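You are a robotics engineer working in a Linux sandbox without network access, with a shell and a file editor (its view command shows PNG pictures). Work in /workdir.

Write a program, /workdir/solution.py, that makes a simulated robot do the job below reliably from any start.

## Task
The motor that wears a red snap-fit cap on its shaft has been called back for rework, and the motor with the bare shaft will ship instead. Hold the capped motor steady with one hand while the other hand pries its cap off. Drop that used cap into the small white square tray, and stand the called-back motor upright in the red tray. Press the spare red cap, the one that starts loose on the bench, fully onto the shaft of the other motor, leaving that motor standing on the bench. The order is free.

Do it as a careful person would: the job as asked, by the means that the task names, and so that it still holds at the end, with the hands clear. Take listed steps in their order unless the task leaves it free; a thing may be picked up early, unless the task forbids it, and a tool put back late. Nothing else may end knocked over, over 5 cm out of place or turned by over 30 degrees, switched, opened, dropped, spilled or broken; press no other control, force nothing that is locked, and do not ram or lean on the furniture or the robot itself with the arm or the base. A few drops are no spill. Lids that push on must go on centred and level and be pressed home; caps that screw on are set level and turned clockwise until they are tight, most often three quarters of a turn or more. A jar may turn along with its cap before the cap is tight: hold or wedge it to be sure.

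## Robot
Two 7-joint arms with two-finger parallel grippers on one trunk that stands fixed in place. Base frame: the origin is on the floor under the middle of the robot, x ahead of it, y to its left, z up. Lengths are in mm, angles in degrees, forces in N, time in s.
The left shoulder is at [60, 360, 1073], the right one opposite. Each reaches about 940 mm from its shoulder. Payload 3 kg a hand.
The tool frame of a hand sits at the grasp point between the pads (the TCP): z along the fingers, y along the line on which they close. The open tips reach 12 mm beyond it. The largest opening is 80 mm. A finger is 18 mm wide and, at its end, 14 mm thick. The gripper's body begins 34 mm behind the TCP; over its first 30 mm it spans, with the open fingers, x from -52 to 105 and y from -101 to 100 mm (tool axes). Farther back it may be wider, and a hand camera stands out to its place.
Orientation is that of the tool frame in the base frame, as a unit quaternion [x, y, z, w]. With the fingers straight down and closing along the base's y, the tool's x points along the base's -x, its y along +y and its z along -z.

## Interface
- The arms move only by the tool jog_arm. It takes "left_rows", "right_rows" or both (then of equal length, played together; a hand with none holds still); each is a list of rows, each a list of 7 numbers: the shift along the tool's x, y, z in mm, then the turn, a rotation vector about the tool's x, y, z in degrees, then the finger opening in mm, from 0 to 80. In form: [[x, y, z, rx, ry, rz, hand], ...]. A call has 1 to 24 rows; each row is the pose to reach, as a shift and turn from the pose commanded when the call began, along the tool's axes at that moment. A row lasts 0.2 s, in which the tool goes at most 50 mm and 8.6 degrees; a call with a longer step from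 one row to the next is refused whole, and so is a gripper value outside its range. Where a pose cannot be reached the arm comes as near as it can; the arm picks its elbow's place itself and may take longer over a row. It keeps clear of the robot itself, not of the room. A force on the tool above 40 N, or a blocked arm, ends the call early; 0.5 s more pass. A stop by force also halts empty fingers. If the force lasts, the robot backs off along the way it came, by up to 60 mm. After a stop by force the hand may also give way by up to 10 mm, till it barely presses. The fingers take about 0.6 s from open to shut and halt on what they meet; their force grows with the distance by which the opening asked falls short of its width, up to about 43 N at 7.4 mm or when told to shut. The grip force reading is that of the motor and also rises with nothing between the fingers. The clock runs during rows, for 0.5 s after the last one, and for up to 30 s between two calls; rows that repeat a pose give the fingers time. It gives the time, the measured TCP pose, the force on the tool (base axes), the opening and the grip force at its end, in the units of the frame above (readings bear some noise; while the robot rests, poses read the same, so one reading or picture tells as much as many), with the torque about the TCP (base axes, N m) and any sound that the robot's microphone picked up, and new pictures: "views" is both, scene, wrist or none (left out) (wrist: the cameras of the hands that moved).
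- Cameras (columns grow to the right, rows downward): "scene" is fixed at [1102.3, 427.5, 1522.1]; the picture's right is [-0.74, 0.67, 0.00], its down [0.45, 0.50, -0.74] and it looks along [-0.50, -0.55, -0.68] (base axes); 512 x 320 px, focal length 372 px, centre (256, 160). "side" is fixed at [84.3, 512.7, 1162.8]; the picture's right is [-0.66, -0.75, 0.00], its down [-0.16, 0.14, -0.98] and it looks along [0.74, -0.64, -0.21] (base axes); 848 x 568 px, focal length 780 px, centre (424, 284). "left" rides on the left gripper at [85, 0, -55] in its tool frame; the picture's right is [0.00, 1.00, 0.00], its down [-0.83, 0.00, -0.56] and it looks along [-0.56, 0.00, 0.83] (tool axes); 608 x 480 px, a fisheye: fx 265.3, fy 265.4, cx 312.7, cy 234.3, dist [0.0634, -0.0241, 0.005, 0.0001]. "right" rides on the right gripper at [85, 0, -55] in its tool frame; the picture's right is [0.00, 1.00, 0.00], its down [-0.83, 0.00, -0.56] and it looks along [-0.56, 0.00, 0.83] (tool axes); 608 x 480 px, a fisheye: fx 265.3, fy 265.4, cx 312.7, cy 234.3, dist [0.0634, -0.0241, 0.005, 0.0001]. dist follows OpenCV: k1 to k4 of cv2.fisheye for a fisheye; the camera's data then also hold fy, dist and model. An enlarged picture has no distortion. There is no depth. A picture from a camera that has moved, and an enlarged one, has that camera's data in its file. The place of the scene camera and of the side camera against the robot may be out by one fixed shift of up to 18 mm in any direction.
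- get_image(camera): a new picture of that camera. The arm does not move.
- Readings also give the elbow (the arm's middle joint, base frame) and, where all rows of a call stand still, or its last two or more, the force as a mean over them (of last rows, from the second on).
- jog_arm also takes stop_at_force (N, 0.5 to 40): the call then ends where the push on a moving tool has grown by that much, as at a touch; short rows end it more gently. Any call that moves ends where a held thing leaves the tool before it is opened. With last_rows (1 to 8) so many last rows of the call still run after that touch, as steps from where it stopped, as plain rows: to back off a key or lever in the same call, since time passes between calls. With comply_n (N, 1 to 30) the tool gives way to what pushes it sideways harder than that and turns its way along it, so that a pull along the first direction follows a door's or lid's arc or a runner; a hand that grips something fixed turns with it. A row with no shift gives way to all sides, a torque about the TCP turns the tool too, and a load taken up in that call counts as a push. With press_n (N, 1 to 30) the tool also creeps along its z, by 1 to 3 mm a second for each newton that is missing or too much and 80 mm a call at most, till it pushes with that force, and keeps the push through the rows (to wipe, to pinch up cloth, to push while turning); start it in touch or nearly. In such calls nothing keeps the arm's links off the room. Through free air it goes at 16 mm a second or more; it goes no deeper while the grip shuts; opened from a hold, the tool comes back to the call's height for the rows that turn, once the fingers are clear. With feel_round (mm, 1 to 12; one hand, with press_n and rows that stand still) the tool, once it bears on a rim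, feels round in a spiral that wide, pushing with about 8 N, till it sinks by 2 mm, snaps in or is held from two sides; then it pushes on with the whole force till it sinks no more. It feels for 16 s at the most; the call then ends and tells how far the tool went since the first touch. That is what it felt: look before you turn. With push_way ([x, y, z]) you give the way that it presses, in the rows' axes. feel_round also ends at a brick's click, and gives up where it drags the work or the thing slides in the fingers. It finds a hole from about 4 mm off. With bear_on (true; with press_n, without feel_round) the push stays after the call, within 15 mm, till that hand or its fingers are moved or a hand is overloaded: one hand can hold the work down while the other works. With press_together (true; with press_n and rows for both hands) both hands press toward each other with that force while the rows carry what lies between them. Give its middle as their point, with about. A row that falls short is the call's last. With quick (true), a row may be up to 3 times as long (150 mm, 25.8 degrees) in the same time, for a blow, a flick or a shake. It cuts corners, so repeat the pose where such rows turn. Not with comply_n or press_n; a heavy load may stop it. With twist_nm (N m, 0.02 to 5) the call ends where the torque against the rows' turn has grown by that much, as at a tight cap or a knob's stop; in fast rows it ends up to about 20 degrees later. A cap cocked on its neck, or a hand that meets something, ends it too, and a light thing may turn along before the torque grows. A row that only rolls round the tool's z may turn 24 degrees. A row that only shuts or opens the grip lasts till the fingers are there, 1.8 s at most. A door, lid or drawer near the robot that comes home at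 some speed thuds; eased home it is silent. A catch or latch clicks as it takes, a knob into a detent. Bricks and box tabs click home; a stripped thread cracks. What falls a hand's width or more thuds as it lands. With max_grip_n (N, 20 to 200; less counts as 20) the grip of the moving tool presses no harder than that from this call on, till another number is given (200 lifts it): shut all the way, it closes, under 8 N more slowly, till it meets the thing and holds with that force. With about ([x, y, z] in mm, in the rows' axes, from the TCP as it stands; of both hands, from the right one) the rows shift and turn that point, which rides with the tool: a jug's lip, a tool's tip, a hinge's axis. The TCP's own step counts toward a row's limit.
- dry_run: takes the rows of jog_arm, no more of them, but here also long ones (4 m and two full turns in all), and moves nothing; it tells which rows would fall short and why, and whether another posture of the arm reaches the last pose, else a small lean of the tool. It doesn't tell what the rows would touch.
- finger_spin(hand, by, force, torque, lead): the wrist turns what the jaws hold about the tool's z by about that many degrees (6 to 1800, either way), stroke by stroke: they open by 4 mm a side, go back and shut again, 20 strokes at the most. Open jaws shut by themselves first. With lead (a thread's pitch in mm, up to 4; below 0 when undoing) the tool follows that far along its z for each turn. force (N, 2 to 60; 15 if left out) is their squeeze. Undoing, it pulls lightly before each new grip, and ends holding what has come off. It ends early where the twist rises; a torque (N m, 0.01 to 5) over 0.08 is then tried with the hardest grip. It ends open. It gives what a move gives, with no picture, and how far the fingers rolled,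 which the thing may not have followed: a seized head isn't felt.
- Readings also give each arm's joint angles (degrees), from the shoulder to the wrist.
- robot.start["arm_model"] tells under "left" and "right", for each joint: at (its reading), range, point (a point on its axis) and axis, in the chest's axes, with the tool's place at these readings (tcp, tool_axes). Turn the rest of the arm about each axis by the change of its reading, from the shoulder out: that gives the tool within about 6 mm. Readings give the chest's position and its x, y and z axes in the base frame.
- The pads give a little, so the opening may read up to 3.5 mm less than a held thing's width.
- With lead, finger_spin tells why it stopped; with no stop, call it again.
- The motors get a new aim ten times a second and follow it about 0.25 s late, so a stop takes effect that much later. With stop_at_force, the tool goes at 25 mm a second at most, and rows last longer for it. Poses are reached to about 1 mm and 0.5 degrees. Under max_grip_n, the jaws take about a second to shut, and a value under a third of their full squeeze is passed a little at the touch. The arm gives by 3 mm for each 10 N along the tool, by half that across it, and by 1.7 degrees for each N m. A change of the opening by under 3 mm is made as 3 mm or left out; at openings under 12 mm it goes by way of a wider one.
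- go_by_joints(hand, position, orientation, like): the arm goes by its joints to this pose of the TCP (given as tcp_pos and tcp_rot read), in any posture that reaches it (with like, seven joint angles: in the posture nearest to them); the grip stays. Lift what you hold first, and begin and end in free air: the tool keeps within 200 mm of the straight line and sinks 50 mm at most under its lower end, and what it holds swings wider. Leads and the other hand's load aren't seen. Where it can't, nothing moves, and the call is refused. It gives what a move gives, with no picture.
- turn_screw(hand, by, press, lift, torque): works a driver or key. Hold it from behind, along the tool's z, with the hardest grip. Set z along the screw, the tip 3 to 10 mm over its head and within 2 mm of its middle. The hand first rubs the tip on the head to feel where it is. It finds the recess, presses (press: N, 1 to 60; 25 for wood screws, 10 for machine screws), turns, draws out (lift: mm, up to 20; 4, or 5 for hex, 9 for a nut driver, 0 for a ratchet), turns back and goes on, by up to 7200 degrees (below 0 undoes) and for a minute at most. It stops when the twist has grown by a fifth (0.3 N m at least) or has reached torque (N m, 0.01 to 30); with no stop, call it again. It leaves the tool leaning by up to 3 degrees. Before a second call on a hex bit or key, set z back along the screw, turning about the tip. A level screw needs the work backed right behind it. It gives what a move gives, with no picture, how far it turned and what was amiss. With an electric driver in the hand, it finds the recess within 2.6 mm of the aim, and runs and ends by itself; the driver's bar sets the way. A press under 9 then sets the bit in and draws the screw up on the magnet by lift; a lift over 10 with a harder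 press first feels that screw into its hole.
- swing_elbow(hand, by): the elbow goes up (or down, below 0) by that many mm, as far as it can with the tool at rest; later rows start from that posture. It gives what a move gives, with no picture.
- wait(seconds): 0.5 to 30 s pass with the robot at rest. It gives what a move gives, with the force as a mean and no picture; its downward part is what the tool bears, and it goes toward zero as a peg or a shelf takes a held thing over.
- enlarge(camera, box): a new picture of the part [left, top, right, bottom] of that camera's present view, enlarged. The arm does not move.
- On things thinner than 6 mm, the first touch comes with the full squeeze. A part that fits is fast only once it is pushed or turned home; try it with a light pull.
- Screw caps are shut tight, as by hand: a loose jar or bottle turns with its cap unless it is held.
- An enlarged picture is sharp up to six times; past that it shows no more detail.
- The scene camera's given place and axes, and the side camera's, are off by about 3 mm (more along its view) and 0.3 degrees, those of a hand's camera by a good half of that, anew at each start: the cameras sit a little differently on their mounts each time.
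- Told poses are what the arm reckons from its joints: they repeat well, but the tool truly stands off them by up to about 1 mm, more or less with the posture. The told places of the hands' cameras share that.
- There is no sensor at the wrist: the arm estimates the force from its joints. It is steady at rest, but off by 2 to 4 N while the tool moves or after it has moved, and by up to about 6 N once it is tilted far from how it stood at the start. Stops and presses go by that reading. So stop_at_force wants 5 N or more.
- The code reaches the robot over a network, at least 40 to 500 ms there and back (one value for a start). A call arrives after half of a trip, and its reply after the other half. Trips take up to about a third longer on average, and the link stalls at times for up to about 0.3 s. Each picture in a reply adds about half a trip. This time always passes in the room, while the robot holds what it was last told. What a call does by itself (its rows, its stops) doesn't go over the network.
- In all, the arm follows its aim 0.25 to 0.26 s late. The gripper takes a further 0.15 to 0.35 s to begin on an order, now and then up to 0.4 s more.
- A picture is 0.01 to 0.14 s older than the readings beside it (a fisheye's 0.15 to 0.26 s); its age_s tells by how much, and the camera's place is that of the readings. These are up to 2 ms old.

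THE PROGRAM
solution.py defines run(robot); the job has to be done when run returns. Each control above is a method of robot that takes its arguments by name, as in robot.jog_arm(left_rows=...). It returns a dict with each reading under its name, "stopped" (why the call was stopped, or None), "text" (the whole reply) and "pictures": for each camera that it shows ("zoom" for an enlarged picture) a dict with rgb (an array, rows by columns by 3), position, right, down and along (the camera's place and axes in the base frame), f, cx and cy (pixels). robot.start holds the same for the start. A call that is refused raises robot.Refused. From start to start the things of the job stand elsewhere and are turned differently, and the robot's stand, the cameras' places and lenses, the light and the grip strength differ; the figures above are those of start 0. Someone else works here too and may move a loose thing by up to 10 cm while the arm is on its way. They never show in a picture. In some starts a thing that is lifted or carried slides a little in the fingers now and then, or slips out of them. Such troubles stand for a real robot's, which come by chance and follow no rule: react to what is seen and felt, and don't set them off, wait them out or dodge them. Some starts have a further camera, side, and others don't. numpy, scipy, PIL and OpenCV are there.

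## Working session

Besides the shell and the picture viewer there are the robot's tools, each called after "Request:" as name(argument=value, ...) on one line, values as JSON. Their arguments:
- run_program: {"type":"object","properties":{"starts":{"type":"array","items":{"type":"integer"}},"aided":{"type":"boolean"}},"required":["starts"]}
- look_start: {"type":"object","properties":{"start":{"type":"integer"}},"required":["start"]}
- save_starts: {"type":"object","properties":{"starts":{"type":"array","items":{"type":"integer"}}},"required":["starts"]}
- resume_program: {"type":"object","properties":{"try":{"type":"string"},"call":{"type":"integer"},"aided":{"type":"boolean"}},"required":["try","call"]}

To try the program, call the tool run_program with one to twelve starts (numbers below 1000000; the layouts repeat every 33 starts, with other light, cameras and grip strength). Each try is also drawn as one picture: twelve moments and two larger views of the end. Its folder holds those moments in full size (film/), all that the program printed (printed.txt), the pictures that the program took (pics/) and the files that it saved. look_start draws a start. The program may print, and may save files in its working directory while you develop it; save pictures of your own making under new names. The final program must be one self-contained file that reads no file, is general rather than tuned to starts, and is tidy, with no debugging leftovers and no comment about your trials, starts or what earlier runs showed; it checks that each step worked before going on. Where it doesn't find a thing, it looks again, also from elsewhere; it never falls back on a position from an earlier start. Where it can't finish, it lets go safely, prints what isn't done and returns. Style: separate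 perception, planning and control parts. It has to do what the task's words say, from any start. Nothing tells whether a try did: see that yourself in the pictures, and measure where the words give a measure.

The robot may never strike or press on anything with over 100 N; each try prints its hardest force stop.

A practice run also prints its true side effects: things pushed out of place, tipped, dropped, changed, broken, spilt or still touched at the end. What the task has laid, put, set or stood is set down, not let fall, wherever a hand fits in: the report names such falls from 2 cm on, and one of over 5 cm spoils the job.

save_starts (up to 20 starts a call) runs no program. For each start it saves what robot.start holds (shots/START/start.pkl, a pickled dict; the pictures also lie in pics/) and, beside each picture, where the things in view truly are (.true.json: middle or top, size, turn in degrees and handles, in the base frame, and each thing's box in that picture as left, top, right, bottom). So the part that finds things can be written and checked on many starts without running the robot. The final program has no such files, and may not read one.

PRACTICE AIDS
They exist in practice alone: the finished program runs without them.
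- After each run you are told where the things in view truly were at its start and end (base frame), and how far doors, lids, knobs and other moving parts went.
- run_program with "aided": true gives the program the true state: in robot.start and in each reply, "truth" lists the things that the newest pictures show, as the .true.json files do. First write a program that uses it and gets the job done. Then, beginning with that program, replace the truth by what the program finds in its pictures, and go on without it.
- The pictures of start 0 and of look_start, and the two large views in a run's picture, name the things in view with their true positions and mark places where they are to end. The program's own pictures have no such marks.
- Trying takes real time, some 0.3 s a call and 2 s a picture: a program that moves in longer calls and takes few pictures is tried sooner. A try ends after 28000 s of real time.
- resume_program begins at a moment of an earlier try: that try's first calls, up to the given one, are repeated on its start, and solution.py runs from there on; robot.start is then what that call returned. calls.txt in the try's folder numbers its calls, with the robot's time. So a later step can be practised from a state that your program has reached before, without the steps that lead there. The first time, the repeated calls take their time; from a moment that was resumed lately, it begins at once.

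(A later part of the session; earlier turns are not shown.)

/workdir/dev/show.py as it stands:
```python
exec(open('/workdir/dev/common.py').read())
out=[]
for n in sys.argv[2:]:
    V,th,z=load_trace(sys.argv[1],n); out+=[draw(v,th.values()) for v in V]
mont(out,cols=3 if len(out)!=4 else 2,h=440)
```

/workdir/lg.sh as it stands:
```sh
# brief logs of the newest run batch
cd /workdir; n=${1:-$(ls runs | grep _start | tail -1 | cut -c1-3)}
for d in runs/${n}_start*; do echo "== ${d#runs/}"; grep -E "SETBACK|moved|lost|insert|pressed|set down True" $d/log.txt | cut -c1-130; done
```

View /workdir/pics/m.png

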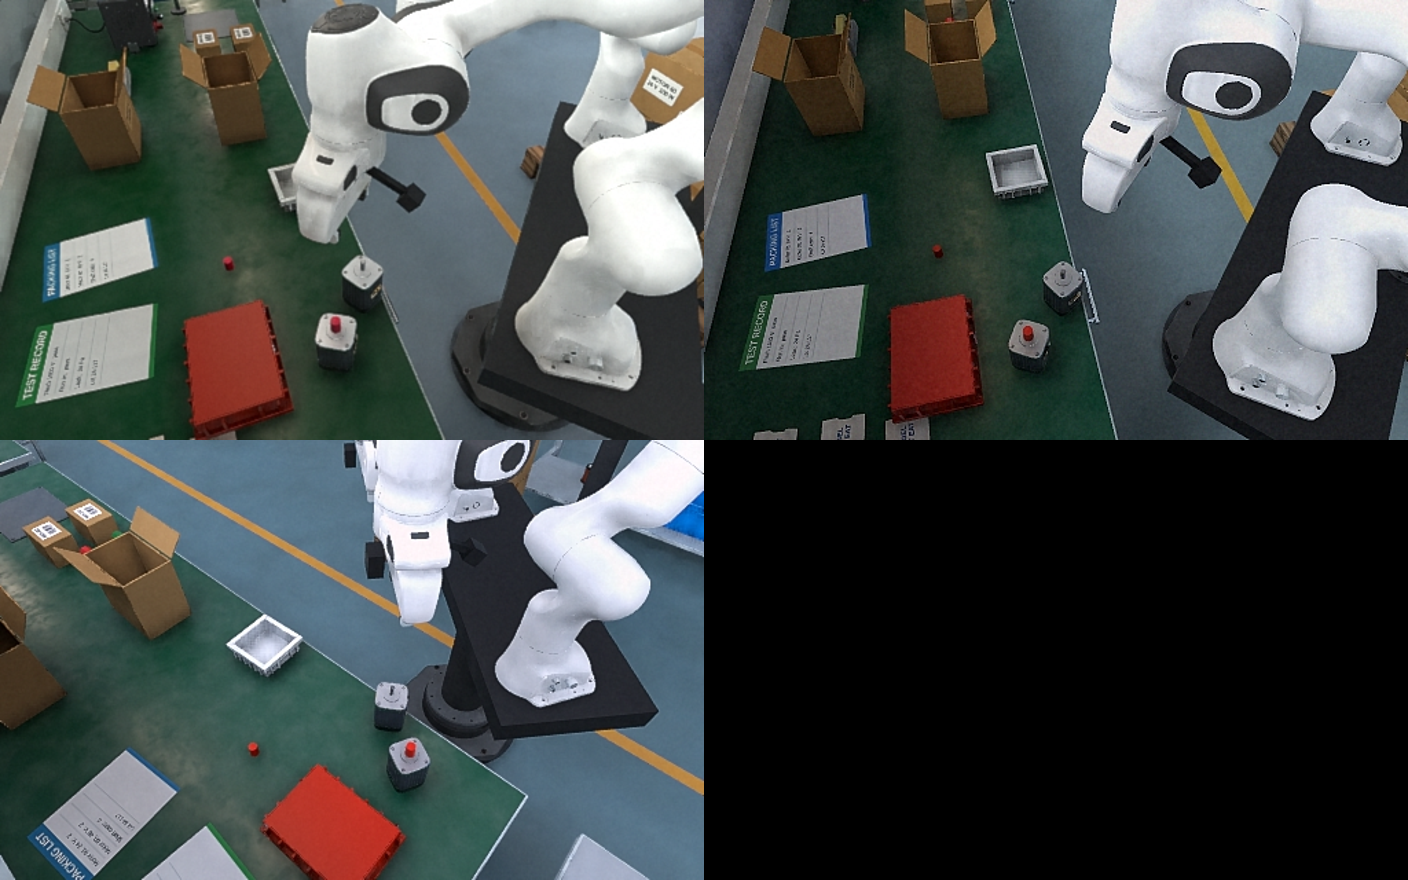

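Request:
run_program(starts=[107,108,109,110,111,112,113,114,115,117,118,119])

```text
start 107: the program ran to its end; ended at 392 s after 201 calls; force stops 0; side effects: none; picture: runs/012_start107/film.png
truly, at the start (base frame, mm): finished motor middle [589.0, 261.0, 846.0], turned 46.0 degrees; shaft cap middle [590.0, 260.0, 908.0], turned 46.0 degrees; white counting cup middle [643.0, -416.0, 824.0], turned 86.0 degrees; red rework tray top [867.0, 61.0, 808.0], turned -180.0 degrees; finished motor middle [605.0, -223.0, 846.0], turned -45.0 degrees; motor shaft middle [604.0, -224.0, 904.0], turned to 0.0 degrees (shut 0.0, open 360.0); front carton flap middle [658.0, -601.0, 991.0], turned to 140.5 degrees (shut 0.0, open 150.0); blow-off box blow button middle [768.0, 519.0, 858.0], slid to -0.0 (shut 0.0, open 4.0)
truly, at the end (base frame, mm): finished motor middle [868.0, 60.0, 850.0], turned -75.0 degrees; shaft cap middle [641.0, -415.0, 816.0], turned 50.0 degrees; white counting cup middle [643.0, -416.0, 824.0], turned 86.0 degrees; finished motor middle [604.0, -223.0, 846.0], turned -44.0 degrees; front carton flap middle [658.0, -601.0, 991.0], turned to 140.5 degrees (shut 0.0, open 150.0)
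truly, parts that move: motor shaft turns from 0 (shut) to 360 (open) degrees: 0 at the start, 0 to 0.9 on the way, -0 at the end; front carton flap turns from 0 (shut) to 150 (open) degrees: 140.5 at the start, 140.5 to 140.5 on the way, 140.5 at the end; blow-off box blow button slides from 0 (shut) to 4 (open) mm: -0 at the start, -0 to -0 on the way, -0 at the end; packing bench left drawer slides from 0 (shut) to 340 (open) mm: 0 at the start, 0 to 0 on the way, 0 at the end; blow-off box power switch turns from 0 (shut) to 90 (open) degrees: 0 at the start, 0 to 0 on the way, 0 at the end; back carton flap turns from 0 (shut) to 150 (open) degrees: 147.5 at the start, 147.5 to 147.5 on the way, 147.5 at the end; front carton flap turns from 0 (shut) to 150 (open) degrees: 140.5 at the start, 140.5 to 140.5 on the way, 140.5 at the end; front carton flap turns from 0 (shut) to 150 (open) degrees: 123.9 at the start, 123.9 to 123.9 on the way, 123.9 at the end
Setback: stopped in row 4 (left hand): the arm was blocked (hand on something outside); the commanded pose is now the measured one
Setback: stopped in row 20 (right hand): the held thing left the tool; the commanded pose is now the measured one
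The job is done.

start 108: the program ran to its end; ended at 353 s after 145 calls; force stops 0; side effects: none; picture: runs/012_start108/film.png
truly, at the start (base frame, mm): finished motor middle [844.0, 207.0, 833.0], turned 15.0 degrees; shaft cap middle [844.0, 206.0, 895.0], turned 15.0 degrees; white counting cup middle [881.0, -404.0, 811.0], turned -123.0 degrees; red rework tray top [909.0, 61.0, 795.0], turned 1.0 degrees; finished motor middle [727.0, -50.0, 833.0], turned 29.0 degrees; motor shaft middle [728.0, -51.0, 890.0], turned to -0.0 degrees (shut 0.0, open 360.0); front carton flap middle [675.0, -602.0, 982.0], turned to 128.4 degrees (shut 0.0, open 150.0); shaft cap middle [884.0, -128.0, 803.0], turned 85.0 degrees
truly, at the end (base frame, mm): finished motor middle [885.0, 62.0, 837.0], turned 31.0 degrees; shaft cap middle [880.0, -393.0, 802.0], turned 35.0 degrees; white counting cup middle [881.0, -404.0, 811.0], turned -123.0 degrees; finished motor middle [728.0, -50.0, 833.0], turned 29.0 degrees; front carton flap middle [675.0, -602.0, 982.0], turned to 128.4 degrees (shut 0.0, open 150.0)
truly, parts that move: motor shaft turns from 0 (shut) to 360 (open) degrees: -0 at the start, -0 to -0 on the way, -0 at the end; front carton flap turns from 0 (shut) to 150 (open) degrees: 128.4 at the start, 128.4 to 128.4 on the way, 128.4 at the end; back carton flap turns from 0 (shut) to 150 (open) degrees: 135.3 at the start, 135.3 to 135.3 on the way, 135.3 at the end; packing bench left drawer slides from 0 (shut) to 340 (open) mm: 63.5 at the start, 63.5 to 63.5 on the way, 63.5 at the end; blow-off box blow button slides from 0 (shut) to 4 (open) mm: -0 at the start, -0 to -0 on the way, -0 at the end; blow-off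 box power switch turns from 0 (shut) to 90 (open) degrees: 0 at the start, 0 to 0 on the way, 0 at the end; back carton flap turns from 0 (shut) to 150 (open) degrees: 135.3 at the start, 135.3 to 135.3 on the way, 135.3 at the end; front carton flap turns from 0 (shut) to 150 (open) degrees: 128.4 at the start, 128.4 to 128.4 on the way, 128.4 at the end
The job is done.

start 109: the program ran to its end; ended at 249 s after 123 calls; force stops 0; side effects: none; picture: runs/012_start109/film.png
truly, at the start (base frame, mm): finished motor middle [710.0, 22.0, 836.0], turned -116.0 degrees; shaft cap middle [709.0, 22.0, 898.0], turned -116.0 degrees; white counting cup middle [830.0, -352.0, 814.0], turned -142.0 degrees; red rework tray top [891.0, -31.0, 798.0], turned 174.0 degrees; finished motor middle [638.0, -68.0, 836.0], turned -26.0 degrees; motor shaft middle [637.0, -69.0, 893.0], turned to 0.0 degrees (shut 0.0, open 360.0); shaft cap middle [833.0, -196.0, 806.0], turned 84.0 degrees; blow-off box blow button middle [842.0, 436.0, 848.0], slid to -0.0 (shut 0.0, open 4.0); desiccant sachet middle [927.0, 137.0, 798.0]; front carton flap middle [615.0, -666.0, 985.0], turned to 128.4 degrees (shut 0.0, open 150.0); red rework tray middle [891.0, -31.0, 816.0], turned 174.0 degrees
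truly, at the end (base frame, mm): finished motor middle [867.0, -30.0, 840.0], turned -66.0 degrees; shaft cap middle [827.0, -364.0, 810.0], turned -120.0 degrees; white counting cup middle [830.0, -352.0, 814.0], turned -142.0 degrees; red rework tray top [891.0, -31.0, 798.0], turned 174.0 degrees; finished motor middle [638.0, -68.0, 836.0], turned -26.0 degrees; front carton flap middle [615.0, -666.0, 985.0], turned to 128.4 degrees (shut 0.0, open 150.0); shipping carton middle [694.0, -674.0, 876.0], turned -96.0 degrees; back carton flap middle [776.0, -682.0, 981.0], turned to 138.4 degrees (shut 0.0, open 150.0)
truly, parts that move: motor shaft turns from 0 (shut) to 360 (open) degrees: 0 at the start, 0 to 0 on the way, 0 at the end; blow-off box blow button slides from 0 (shut) to 4 (open) mm: -0 at the start, -0 to -0 on the way, -0 at the end; front carton flap turns from 0 (shut) to 150 (open) degrees: 128.4 at the start, 128.4 to 145.9 on the way, 128.4 at the end; back carton flap turns from 0 (shut) to 150 (open) degrees: 138.4 at the start, 138.4 to 138.4 on the way, 138.4 at the end; blow-off box power switch turns from 0 (shut) to 90 (open) degrees: 0 at the start, 0 to 0 on the way, 0 at the end; blow-off box guard lid turns from 0 (shut) to 100 (open) degrees: -0 at the start, -0 to -0 on the way, -0 at the end; front carton flap turns from 0 (shut) to 150 (open) degrees: 128.4 at the start, 128.4 to 128.4 on the way, 128.4 at the end; front carton flap turns from 0 (shut) to 150 (open) degrees: 145.9 at the start, 145.9 to 145.9 on the way, 145.9 at the end
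The job is done.

start 110: the program ran to its end; ended at 246 s after 128 calls; force stops 0; side effects: none; picture: runs/012_start110/film.png
truly, at the start (base frame, mm): finished motor middle [697.0, 31.0, 836.0], turned -22.0 degrees; shaft cap middle [697.0, 30.0, 898.0], turned -22.0 degrees; white counting cup middle [735.0, -344.0, 814.0], turned 47.0 degrees; red rework tray top [866.0, -5.0, 798.0], turned 89.0 degrees; finished motor middle [552.0, -303.0, 836.0], turned -161.0 degrees; motor shaft middle [551.0, -302.0, 894.0], turned to 0.0 degrees (shut 0.0, open 360.0); front carton flap middle [578.0, -645.0, 979.0], turned to 146.2 degrees (shut 0.0, open 150.0); shaft cap middle [805.0, -177.0, 807.0], turned 84.0 degrees; back carton flap middle [742.0, -663.0, 985.0], turned to 130.2 degrees (shut 0.0, open 150.0); blow-off box guard lid middle [818.0, 737.0, 928.0], turned to -0.0 degrees (shut 0.0, open 100.0)
truly, at the end (base frame, mm): finished motor middle [865.0, -4.0, 840.0], turned -2.0 degrees; shaft cap middle [730.0, -346.0, 806.0], turned 88.0 degrees; white counting cup middle [735.0, -344.0, 814.0], turned 47.0 degrees; red rework tray top [866.0, -5.0, 798.0], turned 89.0 degrees; finished motor middle [552.0, -303.0, 836.0], turned -161.0 degrees; front carton flap middle [578.0, -645.0, 979.0], turned to 146.2 degrees (shut 0.0, open 150.0); back carton flap middle [742.0, -663.0, 985.0], turned to 130.2 degrees (shut 0.0, open 150.0); shipping carton middle [663.0, -654.0, 877.0], turned -96.0 degrees; shaft cap middle [551.0, -302.0, 898.0], turned 152.0 degrees; motor shaft middle [551.0, -302.0, 894.0], turned to 0.0 degrees (shut 0.0, open 360.0)
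truly, parts that move: motor shaft turns from 0 (shut) to 360 (open) degrees: 0 at the start, 0 to 0 on the way, 0 at the end; front carton flap turns from 0 (shut) to 150 (open) degrees: 146.2 at the start, 146.2 to 146.2 on the way, 146.2 at the end; back carton flap turns from 0 (shut) to 150 (open) degrees: 130.2 at the start, 130.2 to 130.2 on the way, 130.2 at the end; blow-off box guard lid turns from 0 (shut) to 100 (open) degrees: -0 at the start, -0 to -0 on the way, -0 at the end; blow-off box blow button slides from 0 (shut) to 4 (open) mm: -0 at the start, -0 to -0 on the way, -0 at the end; blow-off box power switch turns from 0 (shut) to 90 (open) degrees: 0 at the start, 0 to 0 on the way, 0 at the end; packing bench left drawer slides from 0 (shut) to 340 (open) mm: 0 at the start, 0 to 0 on the way, 0 at the end; front carton flap turns from 0 (shut) to 150 (open) degrees: 146.2 at the start, 146.2 to 146.2 on the way, 146.2 at the end
The job is done.

start 111: the program crashed; ended at 105 s after 45 calls; force stops 0; side effects: none; picture: runs/012_start111/film.png
truly, at the start (base frame, mm): finished motor middle [726.0, 297.0, 838.0], turned -19.0 degrees; shaft cap middle [726.0, 296.0, 900.0], turned -19.0 degrees; white counting cup middle [833.0, -223.0, 816.0], turned -135.0 degrees; red rework tray top [840.0, 143.0, 800.0], turned -173.0 degrees; finished motor middle [594.0, -13.0, 838.0], turned -142.0 degrees; motor shaft middle [594.0, -12.0, 896.0], turned to -0.0 degrees (shut 0.0, open 360.0); front carton flap middle [710.0, -537.0, 988.0], turned to 124.0 degrees (shut 0.0, open 150.0); back carton flap middle [871.0, -518.0, 981.0], turned to 144.1 degrees (shut 0.0, open 150.0); shaft cap middle [820.0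, -31.0, 808.0], turned 97.0 degrees; shipping carton middle [787.0, -528.0, 878.0], turned -83.0 degrees; desiccant sachet middle [839.0, 314.0, 800.0]; blow-off box blow button middle [691.0, 588.0, 850.0], slid to -0.0 (shut 0.0, open 4.0); red rework tray middle [840.0, 143.0, 818.0], turned -173.0 degrees
truly, at the end (base frame, mm): finished motor middle [726.0, 297.0, 838.0], turned -19.0 degrees; shaft cap middle [726.0, 296.0, 900.0], turned -19.0 degrees; white counting cup middle [833.0, -223.0, 816.0], turned -135.0 degrees; red rework tray top [840.0, 143.0, 800.0], turned -173.0 degrees; finished motor middle [594.0, -13.0, 838.0], turned -142.0 degrees; motor shaft middle [594.0, -12.0, 896.0], turned to -0.0 degrees (shut 0.0, open 360.0); shaft cap middle [820.0, -31.0, 808.0], turned 97.0 degrees; red rework tray middle [840.0, 143.0, 818.0], turned -173.0 degrees; packing bench left drawer middle [725.0, 69.0, 685.0], slid to 0.0 (shut 0.0, open 340.0); blow-off box power switch middle [675.0, 668.0, 850.0], turned to 0.0 degrees (shut 0.0, open 90.0); blow-off box guard lid middle [629.0, 863.0, 930.0], turned to -0.0 degrees (shut 0.0, open 100.0); blow-off box blow button middle [691.0, 588.0, 850.0], slid to -0.0 (shut 0.0, open 4.0); desiccant sachet middle [839.0, 314.0, 800.0]
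truly, parts that move: motor shaft turns from 0 (shut) to 360 (open) degrees: -0 at the start, -0 to -0 on the way, -0 at the end; front carton flap turns from 0 (shut) to 150 (open) degrees: 124 at the start, 124 to 124 on the way, 124 at the end; back carton flap turns from 0 (shut) to 150 (open) degrees: 144.1 at the start, 144.1 to 144.1 on the way, 144.1 at the end; blow-off box blow button slides from 0 (shut) to 4 (open) mm: -0 at the start, -0 to -0 on the way, -0 at the end; packing bench left drawer slides from 0 (shut) to 340 (open) mm: 0 at the start, 0 to 0 on the way, 0 at the end; blow-off box power switch turns from 0 (shut) to 90 (open) degrees: 0 at the start, 0 to 0 on the way, 0 at the end; blow-off box guard lid turns from 0 (shut) to 100 (open) degrees: -0 at the start, -0 to -0 on the way, -0 at the end; front carton flap turns from 0 (shut) to 150 (open) degrees: 124 at the start, 124 to 124 on the way, 124 at the end
Traceback (most recent call last):
  File "solution.py", line 1907, in run
    if not work(worker):
           ~~~~^^^^^^^^
  File "solution.py", line 1894, in work
    trace("step", worker, step=step)
    ~~~~~^^^^^^^^^^^^^^^^^^^^^^^^^^^
  File "solution.py", line 1930, in trace
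    elif step: text+=f' {step.name}->{step.goal.host} '+_desc(step.grasp)
                         ^^^^^^^^^
AttributeError: 'Press' object has no attribute 'name'

start 112: the program ran to its end; ended at 243 s after 129 calls; force stops 0; side effects: none; picture: runs/012_start112/film.png
truly, at the start (base frame, mm): finished motor middle [695.0, 198.0, 842.0], turned 180.0 degrees; shaft cap middle [695.0, 199.0, 904.0], turned 180.0 degrees; white counting cup middle [804.0, -241.0, 820.0], turned -29.0 degrees; red rework tray top [862.0, 150.0, 804.0], turned -175.0 degrees; finished motor middle [643.0, -60.0, 842.0], turned 130.0 degrees; motor shaft middle [643.0, -59.0, 900.0], turned to 0.0 degrees (shut 0.0, open 360.0); front carton flap middle [709.0, -524.0, 993.0], turned to 122.8 degrees (shut 0.0, open 150.0); blow-off box blow button middle [730.0, 600.0, 854.0], slid to -0.0 (shut 0.0, open 4.0); desiccant sachet middle [868.0, 321.0, 805.0]; red rework tray middle [862.0, 150.0, 823.0], turned -175.0 degrees
truly, at the end (base frame, mm): finished motor middle [861.0, 148.0, 846.0], turned 125.0 degrees; shaft cap middle [794.0, -240.0, 812.0], turned -149.0 degrees; white counting cup middle [804.0, -241.0, 820.0], turned -29.0 degrees; finished motor middle [643.0, -60.0, 842.0], turned 130.0 degrees; front carton flap middle [709.0, -524.0, 993.0], turned to 122.8 degrees (shut 0.0, open 150.0)
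truly, parts that move: motor shaft turns from 0 (shut) to 360 (open) degrees: 0 at the start, 0 to 0 on the way, 0 at the end; front carton flap turns from 0 (shut) to 150 (open) degrees: 122.8 at the start, 122.8 to 122.8 on the way, 122.8 at the end; blow-off box blow button slides from 0 (shut) to 4 (open) mm: -0 at the start, -0 to -0 on the way, -0 at the end; back carton flap turns from 0 (shut) to 150 (open) degrees: 119.4 at the start, 119.4 to 119.4 on the way, 119.4 at the end; packing bench left drawer slides from 0 (shut) to 340 (open) mm: 0 at the start, 0 to 0 on the way, 0 at the end; blow-off box power switch turns from 0 (shut) to 90 (open) degrees: 0 at the start, 0 to 0 on the way, 0 at the end; front carton flap turns from 0 (shut) to 150 (open) degrees: 122.8 at the start, 122.8 to 122.8 on the way, 122.8 at the end; front carton flap turns from 0 (shut) to 150 (open) degrees: 129.7 at the start, 129.7 to 129.7 on the way, 129.7 at the end
The job is done.

start 113: the program ran to its end; ended at 352 s after 153 calls; force stops 0; side effects: none; picture: runs/012_start113/film.png
truly, at the start (base frame, mm): finished motor middle [783.0, 321.0, 852.0], turned 102.0 degrees; shaft cap middle [784.0, 321.0, 914.0], turned 102.0 degrees; white counting cup middle [877.0, -319.0, 830.0], turned -57.0 degrees; red rework tray top [875.0, 175.0, 814.0], turned 95.0 degrees; finished motor middle [740.0, -32.0, 852.0], turned -22.0 degrees; motor shaft middle [739.0, -33.0, 910.0], turned to -0.0 degrees (shut 0.0, open 360.0); front carton flap middle [734.0, -506.0, 999.0], turned to 135.3 degrees (shut 0.0, open 150.0); red rework tray middle [875.0, 175.0, 832.0], turned 95.0 degrees; back carton flap middle [900.0, -496.0, 995.0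], turned to 144.1 degrees (shut 0.0, open 150.0); shaft cap middle [876.0, -7.0, 822.0], turned 93.0 degrees; shipping carton middle [816.0, -501.0, 892.0], turned -87.0 degrees
truly, at the end (base frame, mm): finished motor middle [876.0, 174.0, 856.0], turned 124.0 degrees; shaft cap middle [883.0, -303.0, 822.0], turned -149.0 degrees; white counting cup middle [877.0, -319.0, 830.0], turned -57.0 degrees; red rework tray top [875.0, 175.0, 814.0], turned 95.0 degrees; finished motor middle [740.0, -32.0, 852.0], turned -22.0 degrees; front carton flap middle [734.0, -506.0, 999.0], turned to 135.3 degrees (shut 0.0, open 150.0)
truly, parts that move: motor shaft turns from 0 (shut) to 360 (open) degrees: -0 at the start, -0 to -0 on the way, 0 at the end; front carton flap turns from 0 (shut) to 150 (open) degrees: 135.3 at the start, 135.3 to 135.3 on the way, 135.3 at the end; back carton flap turns from 0 (shut) to 150 (open) degrees: 144.1 at the start, 144.1 to 144.1 on the way, 144.1 at the end; packing bench left drawer slides from 0 (shut) to 340 (open) mm: 29.2 at the start, 29.2 to 29.2 on the way, 29.2 at the end; front carton flap turns from 0 (shut) to 150 (open) degrees: 135.3 at the start, 135.3 to 135.3 on the way, 135.3 at the end; front carton flap turns from 0 (shut) to 150 (open) degrees: 142.7 at the start, 142.7 to 142.7 on the way, 142.7 at the end; back carton flap turns from 0 (shut) to 150 (open) degrees: 144.1 at the start, 144.1 to 144.1 on the way, 144.1 at the end; back carton flap turns from 0 (shut) to 150 (open) degrees: 135.3 at the start, 135.3 to 135.3 on the way, 135.3 at the end
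The job is done.

start 114: the program ran to its end; ended at 371 s after 177 calls; force stops 1, the hardest at 40 N; side effects: none; picture: runs/012_start114/film.png
truly, at the start (base frame, mm): finished motor middle [712.0, 261.0, 852.0], turned 76.0 degrees; shaft cap middle [713.0, 261.0, 914.0], turned 76.0 degrees; white counting cup middle [906.0, -300.0, 830.0], turned -103.0 degrees; red rework tray top [843.0, 96.0, 814.0], turned -63.0 degrees; finished motor middle [678.0, -108.0, 852.0], turned -116.0 degrees; motor shaft middle [677.0, -108.0, 910.0], turned to -0.0 degrees (shut 0.0, open 360.0); shaft cap middle [860.0, -56.0, 822.0], turned 93.0 degrees; front carton flap middle [718.0, -554.0, 1004.0], turned to 119.3 degrees (shut 0.0, open 150.0)
truly, at the end (base frame, mm): finished motor middle [842.0, 95.0, 856.0], turned 27.0 degrees; shaft cap middle [884.0, -280.0, 826.0], turned -39.0 degrees; white counting cup middle [906.0, -300.0, 830.0], turned -103.0 degrees; finished motor middle [678.0, -109.0, 852.0], turned -115.0 degrees; front carton flap middle [718.0, -554.0, 1004.0], turned to 119.3 degrees (shut 0.0, open 150.0)
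truly, parts that move: motor shaft turns from 0 (shut) to 360 (open) degrees: -0 at the start, -0 to -0 on the way, -0 at the end; front carton flap turns from 0 (shut) to 150 (open) degrees: 119.3 at the start, 119.3 to 119.3 on the way, 119.3 at the end; back carton flap turns from 0 (shut) to 150 (open) degrees: 148 at the start, 148 to 148 on the way, 148 at the end; packing bench left drawer slides from 0 (shut) to 340 (open) mm: 0 at the start, 0 to 0 on the way, 0 at the end; blow-off box blow button slides from 0 (shut) to 4 (open) mm: -0 at the start, -0 to -0 on the way, -0 at the end; blow-off box power switch turns from 0 (shut) to 90 (open) degrees: 0 at the start, 0 to 0 on the way, 0 at the end; front carton flap turns from 0 (shut) to 150 (open) degrees: 119.3 at the start, 119.3 to 119.3 on the way, 119.3 at the end; front carton flap turns from 0 (shut) to 150 (open) degrees: 119.1 at the start, 119.1 to 119.1 on the way, 119.1 at the end
Setback: stopped in row 5 (left hand): the force on the tool passed its limit at 40 N (the readings are from after the stop); the commanded pose is now the measured one
The job is done.

start 115: the program ran to its end; ended at 265 s after 127 calls; force stops 0; side effects: none; picture: runs/012_start115/film.png
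truly, at the start (base frame, mm): finished motor middle [562.0, 415.0, 850.0], turned -156.0 degrees; shaft cap middle [562.0, 416.0, 912.0], turned -156.0 degrees; white counting cup middle [577.0, 75.0, 828.0], turned -77.0 degrees; red rework tray top [828.0, 410.0, 812.0], turned 176.0 degrees; finished motor middle [783.0, 121.0, 850.0], turned -159.0 degrees; front carton flap middle [572.0, -233.0, 1002.0], turned to 120.1 degrees (shut 0.0, open 150.0); shipping carton middle [648.0, -238.0, 891.0], turned -94.0 degrees; back carton flap middle [726.0, -244.0, 1000.0], turned to 126.4 degrees (shut 0.0, open 150.0); motor shaft middle [783.0, 122.0, 908.0], turned to 0.0 degrees (shut 0.0, open 360.0)
truly, at the end (base frame, mm): finished motor middle [829.0, 411.0, 854.0], turned -80.0 degrees; shaft cap middle [575.0, 73.0, 820.0], turned -99.0 degrees; white counting cup middle [577.0, 75.0, 828.0], turned -77.0 degrees; red rework tray top [828.0, 410.0, 812.0], turned 176.0 degrees; finished motor middle [783.0, 121.0, 850.0], turned -159.0 degrees; motor carton middle [537.0, -631.0, 846.0], turned -94.0 degrees; passed stamp middle [550.0, -472.0, 845.0], turned -94.0 degrees; motor carton middle [657.0, -640.0, 846.0], turned -94.0 degrees; fragile stamp middle [639.0, -479.0, 845.0], turned -94.0 degrees; front carton flap middle [572.0, -233.0, 1002.0], turned to 120.1 degrees (shut 0.0, open 150.0)
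truly, parts that move: front carton flap turns from 0 (shut) to 150 (open) degrees: 120.1 at the start, 120.1 to 145.9 on the way, 120.1 at the end; back carton flap turns from 0 (shut) to 150 (open) degrees: 126.4 at the start, 126.4 to 126.4 on the way, 126.4 at the end; motor shaft turns from 0 (shut) to 360 (open) degrees: 0 at the start, 0 to 0 on the way, -0 at the end; front carton flap turns from 0 (shut) to 150 (open) degrees: 120.1 at the start, 120.1 to 120.1 on the way, 120.1 at the end; front carton flap turns from 0 (shut) to 150 (open) degrees: 145.9 at the start, 145.9 to 145.9 on the way, 145.9 at the end; packing bench left drawer slides from 0 (shut) to 340 (open) mm: 65.1 at the start, 65.1 to 65.1 on the way, 65.1 at the end; back carton flap turns from 0 (shut) to 150 (open) degrees: 126.4 at the start, 126.4 to 126.4 on the way, 126.4 at the end; back carton flap turns from 0 (shut) to 150 (open) degrees: 121.5 at the start, 121.5 to 121.5 on the way, 121.5 at the end
The job is done.

start 117: the program ran to its end; ended at 354 s after 148 calls; force stops 0; side effects: none; picture: runs/012_start117/film.png
truly, at the start (base frame, mm): finished motor middle [556.0, -407.0, 850.0], turned 154.0 degrees; shaft cap middle [557.0, -406.0, 912.0], turned 154.0 degrees; white counting cup middle [397.0, -921.0, 828.0], turned 43.0 degrees; red rework tray top [701.0, -535.0, 812.0], turned 140.0 degrees; finished motor middle [400.0, -527.0, 850.0], turned -88.0 degrees; motor shaft middle [399.0, -527.0, 908.0], turned to -0.0 degrees (shut 0.0, open 360.0); shaft cap middle [562.0, -640.0, 820.0], turned 50.0 degrees
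truly, at the end (base frame, mm): finished motor middle [700.0, -535.0, 854.0], turned 141.0 degrees; shaft cap middle [414.0, -902.0, 820.0], turned -51.0 degrees; white counting cup middle [397.0, -921.0, 828.0], turned 43.0 degrees; red rework tray top [701.0, -535.0, 812.0], turned 140.0 degrees; finished motor middle [400.0, -527.0, 850.0], turned -88.0 degrees; shaft cap middle [399.0, -527.0, 912.0], turned 102.0 degrees; motor shaft middle [399.0, -527.0, 908.0], turned to 0.0 degrees (shut 0.0, open 360.0); motor shaft middle [701.0, -535.0, 912.0], turned to -0.0 degrees (shut 0.0, open 360.0); front carton flap middle [122.0, -913.0, 1001.0], turned to 121.0 degrees (shut 0.0, open 150.0)
truly, parts that move: motor shaft turns from 0 (shut) to 360 (open) degrees: -0 at the start, -0 to -0 on the way, 0 at the end; packing bench left drawer slides from 0 (shut) to 340 (open) mm: 29.1 at the start, 29.1 to 29.1 on the way, 29.1 at the end; front carton flap turns from 0 (shut) to 150 (open) degrees: 121 at the start, 121 to 121 on the way, 121 at the end; back carton flap turns from 0 (shut) to 150 (open) degrees: 135.3 at the start, 135.3 to 135.3 on the way, 135.3 at the end; front carton flap turns from 0 (shut) to 150 (open) degrees: 143.1 at the start, 143.1 to 143.1 on the way, 143.1 at the end; back carton flap turns from 0 (shut) to 150 (open) degrees: 135.3 at the start, 135.3 to 135.3 on the way, 135.3 at the end; back carton flap turns from 0 (shut) to 150 (open) degrees: 141.8 at the start, 141.8 to 141.8 on the way, 141.8 at the end; blow-off box blow button slides from 0 (shut) to 4 (open) mm: -0 at the start, -0 to -0 on the way, -0 at the end
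The job is done.

start 118: the program ran to its end; ended at 240 s after 127 calls; force stops 0; side effects: none; picture: runs/012_start118/film.png
truly, at the start (base frame, mm): finished motor middle [683.0, 210.0, 850.0], turned 60.0 degrees; shaft cap middle [683.0, 210.0, 912.0], turned 60.0 degrees; white counting cup middle [889.0, -264.0, 828.0], turned -147.0 degrees; red rework tray top [871.0, 136.0, 812.0], turned -177.0 degrees; finished motor middle [721.0, -237.0, 850.0], turned 52.0 degrees; motor shaft middle [722.0, -238.0, 908.0], turned to -0.0 degrees (shut 0.0, open 360.0); red rework tray middle [871.0, 136.0, 830.0], turned -177.0 degrees; desiccant sachet middle [883.0, 307.0, 812.0]; shaft cap middle [838.0, -36.0, 820.0], turned 93.0 degrees; front carton flap middle [688.0, -533.0, 996.0], turned to 135.3 degrees (shut 0.0, open 150.0); packing bench left drawer middle [751.0, 71.0, 697.0], slid to 0.0 (shut 0.0, open 340.0)
truly, at the end (base frame, mm): finished motor middle [869.0, 137.0, 854.0], turned 18.0 degrees; shaft cap middle [879.0, -270.0, 824.0], turned 12.0 degrees; white counting cup middle [889.0, -264.0, 828.0], turned -147.0 degrees; finished motor middle [722.0, -237.0, 850.0], turned 52.0 degrees; front carton flap middle [688.0, -533.0, 996.0], turned to 135.3 degrees (shut 0.0, open 150.0)
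truly, parts that move: motor shaft turns from 0 (shut) to 360 (open) degrees: -0 at the start, -0.5 to -0 on the way, 0 at the end; front carton flap turns from 0 (shut) to 150 (open) degrees: 135.3 at the start, 121.4 to 135.3 on the way, 135.3 at the end; packing bench left drawer slides from 0 (shut) to 340 (open) mm: 0 at the start, 0 to 0 on the way, 0 at the end; back carton flap turns from 0 (shut) to 150 (open) degrees: 129.3 at the start, 129.3 to 129.3 on the way, 129.3 at the end; front carton flap turns from 0 (shut) to 150 (open) degrees: 135.3 at the start, 135.3 to 135.3 on the way, 135.3 at the end; front carton flap turns from 0 (shut) to 150 (open) degrees: 121.4 at the start, 121.4 to 121.4 on the way, 121.4 at the end; back carton flap turns from 0 (shut) to 150 (open) degrees: 129.3 at the start, 129.3 to 129.3 on the way, 129.3 at the end; back carton flap turns from 0 (shut) to 150 (open) degrees: 135.3 at the start, 135.3 to 135.3 on the way, 135.3 at the end
The job is done.

start 119: the program ran to its end; ended at 319 s after 171 calls; force stops 0; side effects: none; picture: runs/012_start119/film.png
truly, at the start (base frame, mm): finished motor middle [751.0, 237.0, 842.0], turned 63.0 degrees; shaft cap middle [752.0, 237.0, 904.0], turned 63.0 degrees; white counting cup middle [604.0, -406.0, 820.0], turned -101.0 degrees; red rework tray top [890.0, 46.0, 804.0], turned 177.0 degrees; finished motor middle [649.0, -244.0, 842.0], turned -24.0 degrees; motor shaft middle [648.0, -245.0, 900.0], turned to -0.0 degrees (shut 0.0, open 360.0); shaft cap middle [840.0, -121.0, 813.0], turned 87.0 degrees; front carton flap middle [639.0, -600.0, 989.0], turned to 135.3 degrees (shut 0.0, open 150.0); blow-off box blow button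 middle [822.0, 510.0, 854.0], slid to -0.0 (shut 0.0, open 4.0); back carton flap middle [806.0, -610.0, 985.0], turned to 145.3 degrees (shut 0.0, open 150.0)
truly, at the end (base frame, mm): finished motor middle [889.0, 47.0, 846.0], turned 11.0 degrees; shaft cap middle [594.0, -404.0, 812.0], turned 35.0 degrees; white counting cup middle [604.0, -406.0, 820.0], turned -101.0 degrees; red rework tray top [890.0, 46.0, 804.0], turned 177.0 degrees; finished motor middle [649.0, -244.0, 842.0], turned -24.0 degrees; front carton flap middle [639.0, -600.0, 989.0], turned to 135.3 degrees (shut 0.0, open 150.0); shipping carton middle [721.0, -605.0, 883.0], turned -93.0 degrees
truly, parts that move: motor shaft turns from 0 (shut) to 360 (open) degrees: -0 at the start, -0 to -0 on the way, -0 at the end; front carton flap turns from 0 (shut) to 150 (open) degrees: 135.3 at the start, 135.3 to 135.3 on the way, 135.3 at the end; blow-off box blow button slides from 0 (shut) to 4 (open) mm: -0 at the start, -0 to -0 on the way, -0 at the end; back carton flap turns from 0 (shut) to 150 (open) degrees: 145.3 at the start, 145.3 to 145.3 on the way, 145.3 at the end; packing bench left drawer slides from 0 (shut) to 340 (open) mm: 0 at the start, 0 to 0 on the way, 0 at the end; blow-off box power switch turns from 0 (shut) to 90 (open) degrees: 0 at the start, 0 to 0 on the way, 0 at the end; front carton flap turns from 0 (shut) to 150 (open) degrees: 135.3 at the start, 135.3 to 135.3 on the way, 135.3 at the end; front carton flap turns from 0 (shut) to 150 (open) degrees: 143.4 at the start, 143.4 to 143.4 on the way, 143.4 at the end
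Setback: lost sight of the called-back motor
The job is done.
```

```bash
cd /workdir && export OMP_NUM_THREADS=1 && cat runs/012_start111/log.txt | cut -c1-220; for s in 107 114 119; do echo == $s; grep -v glance runs/012_start$s/log.txt | grep -B4 -A2 SETBACK | cut -c1-190; done; sh lg.sh | grep -E "==|insert|moved" | cut -c1-75 | paste -sd' ' | sed 's/==/\n/g'; python dev/show.py 111 1
```

```text
1 t104 survey z794.1 n14 shipping*[727 295 836] tray[840 142 816] cup[ 834 -225  814] used[821 -32 807]
== 107
11 t82 aim
12 t88 insert [0. 0.] False [ 0.1 -0.2  2. ] [-2.4 -1.8  5. ]
13 t94 pressed [-0.5 -0.2  0.6] [0.  0.6 0.4] snap
14 t98 step pry l [598. 268. 870.] az-134 lean75A h67 c1.3 / r [589. 258. 913.] az66 lean45B h17 c1.2
16 t112 SETBACK stopped in row 4 (left hand): the arm was blocked (hand on something outside); the commanded pose is now the measured one
17 t140 survey z802.9 n6 tray[867  60 824] shipping*[ 604 -224  846] cup[ 643 -415  824] rework*[590 261 844]
18 t140 step pry l [579. 271. 871.] az-44 lean52A h67 c3.6 / r [591. 258. 911.] az116 lean83A h17 c1.3
21 t165 grasp rework [-0.  -1.5  2.3]
24 t184 grasp rework [-0.8  0.7  2.6]
25 t196 pulled 15.0 pop [ 0. -3. -1.] [-2.2  2.3  0.9]
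26 t210 SETBACK stopped in row 20 (right hand): the held thing left the tool; the commanded pose is now the measured one
27 t258 survey z802.9 n6 tray[867  60 824] shipping*[ 604 -224  846] cup[ 643 -416  824] rework[590 262 843] used~[ 858 -182  811]
28 t258 step used->cup r [ 860. -181.  818.] az14 lean8B h14 c2.4
== 114
11 t81 aim
12 t87 insert [0. 0.] False [0.1 0.5 2. ] [-2.5  1.3  4.5]
13 t94 pressed [-0.4  0.4  0.8] [-2.6  1.1  2.4] snap
14 t98 step pry l [716. 272. 875.] az-103 lean67A h67 c1.2 / r [713. 259. 916.] az77 lean68A h17 c1.4
16 t114 SETBACK stopped in row 5 (left hand): the force on the tool passed its limit at 40 N (the readings are from after the stop); the commanded pose is now the measured one
17 t147 survey z808.8 n6 tray[843  94 830] shipping*[ 678 -110  851] rework*[714 261 849] cup[ 906 -301  829]
18 t147 step rework->None l [711. 251. 877.] az76 lean38A h67 c1.1
== 119
13 t89 pressed [-0.2  0.1  0.5] [ 3.1 -2.1  0.1] snap
14 t93 step pry l [756. 245. 869.] az-117 lean60A h67 c1.6 / r [750. 233. 910.] az63 lean68B h17 c1.9
17 t108 grasp rework [-0.   0.2 -1.5]
18 t122 lost rework
19 t122 SETBACK lost sight of the called-back motor
20 t158 survey z799.7 n6 tray[889  46 820] shipping*[ 648 -245  842] rework*[752 235 842] cup[ 605 -407  820]
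21 t158 step pry l [757. 245. 868.] az-117 lean60A h67 c6.7 / r [751. 233. 909.] az73 lean75A h17 c1.7

 012_start107 12 t88 insert [0. 0.] False [ 0.1 -0.2  2. ] [-2.4 -1.8  5. ] 
 012_start108 12 t93 insert [0. 0.] True [-0.2 -0.1 21.2] [0.6 0.4 0. ] 13 t99 insert [0.7 0. ] False [0.5 0.3 2. ] [ 0.1 -0.1  3. ] 
 012_start109 12 t83 insert [0. 0.] False [ 0.5 -0.5  1.9] [-0.4 -1.7  4.5] 
 012_start110 12 t85 insert [0. 0.] False [0.1 0.1 2.1] [0.3 0.6 5.5] 
 012_start111 
 012_start112 12 t81 insert [0. 0.] False [ 0.1 -0.3  1.5] [-0.8 -0.5  7.1] 
 012_start113 11 t94 insert [0. 0.] False [ 0.4 -0.1  2.3] [ 2.2 -0.5  3.8] 35 t257 moved rework [ 46. -82.  -1.] 38 t265 moved rework [ 3. -7. -0.] 
 012_start114 12 t87 insert [0. 0.] False [0.1 0.5 2. ] [-2.5  1.3  4.5] 
 012_start115 11 t94 insert [0. 0.] False [ 0.  -0.3  1.8] [-0.6  0.3  5.4] 
 012_start117 12 t96 insert [0. 0.] True [-0.3 -0.   2.6] [1.  0.2 2.2] 35 t269 moved rework [-31.  41.  -1.] 
 012_start118 12 t82 insert [0. 0.] False [0.2 0.3 1.5] [1.  2.3 2.6] 
 012_start119 12 t83 insert [0. 0.] False [ 0.1 -0.3  1.5] [ 0.5 -2.9  5.2]
```

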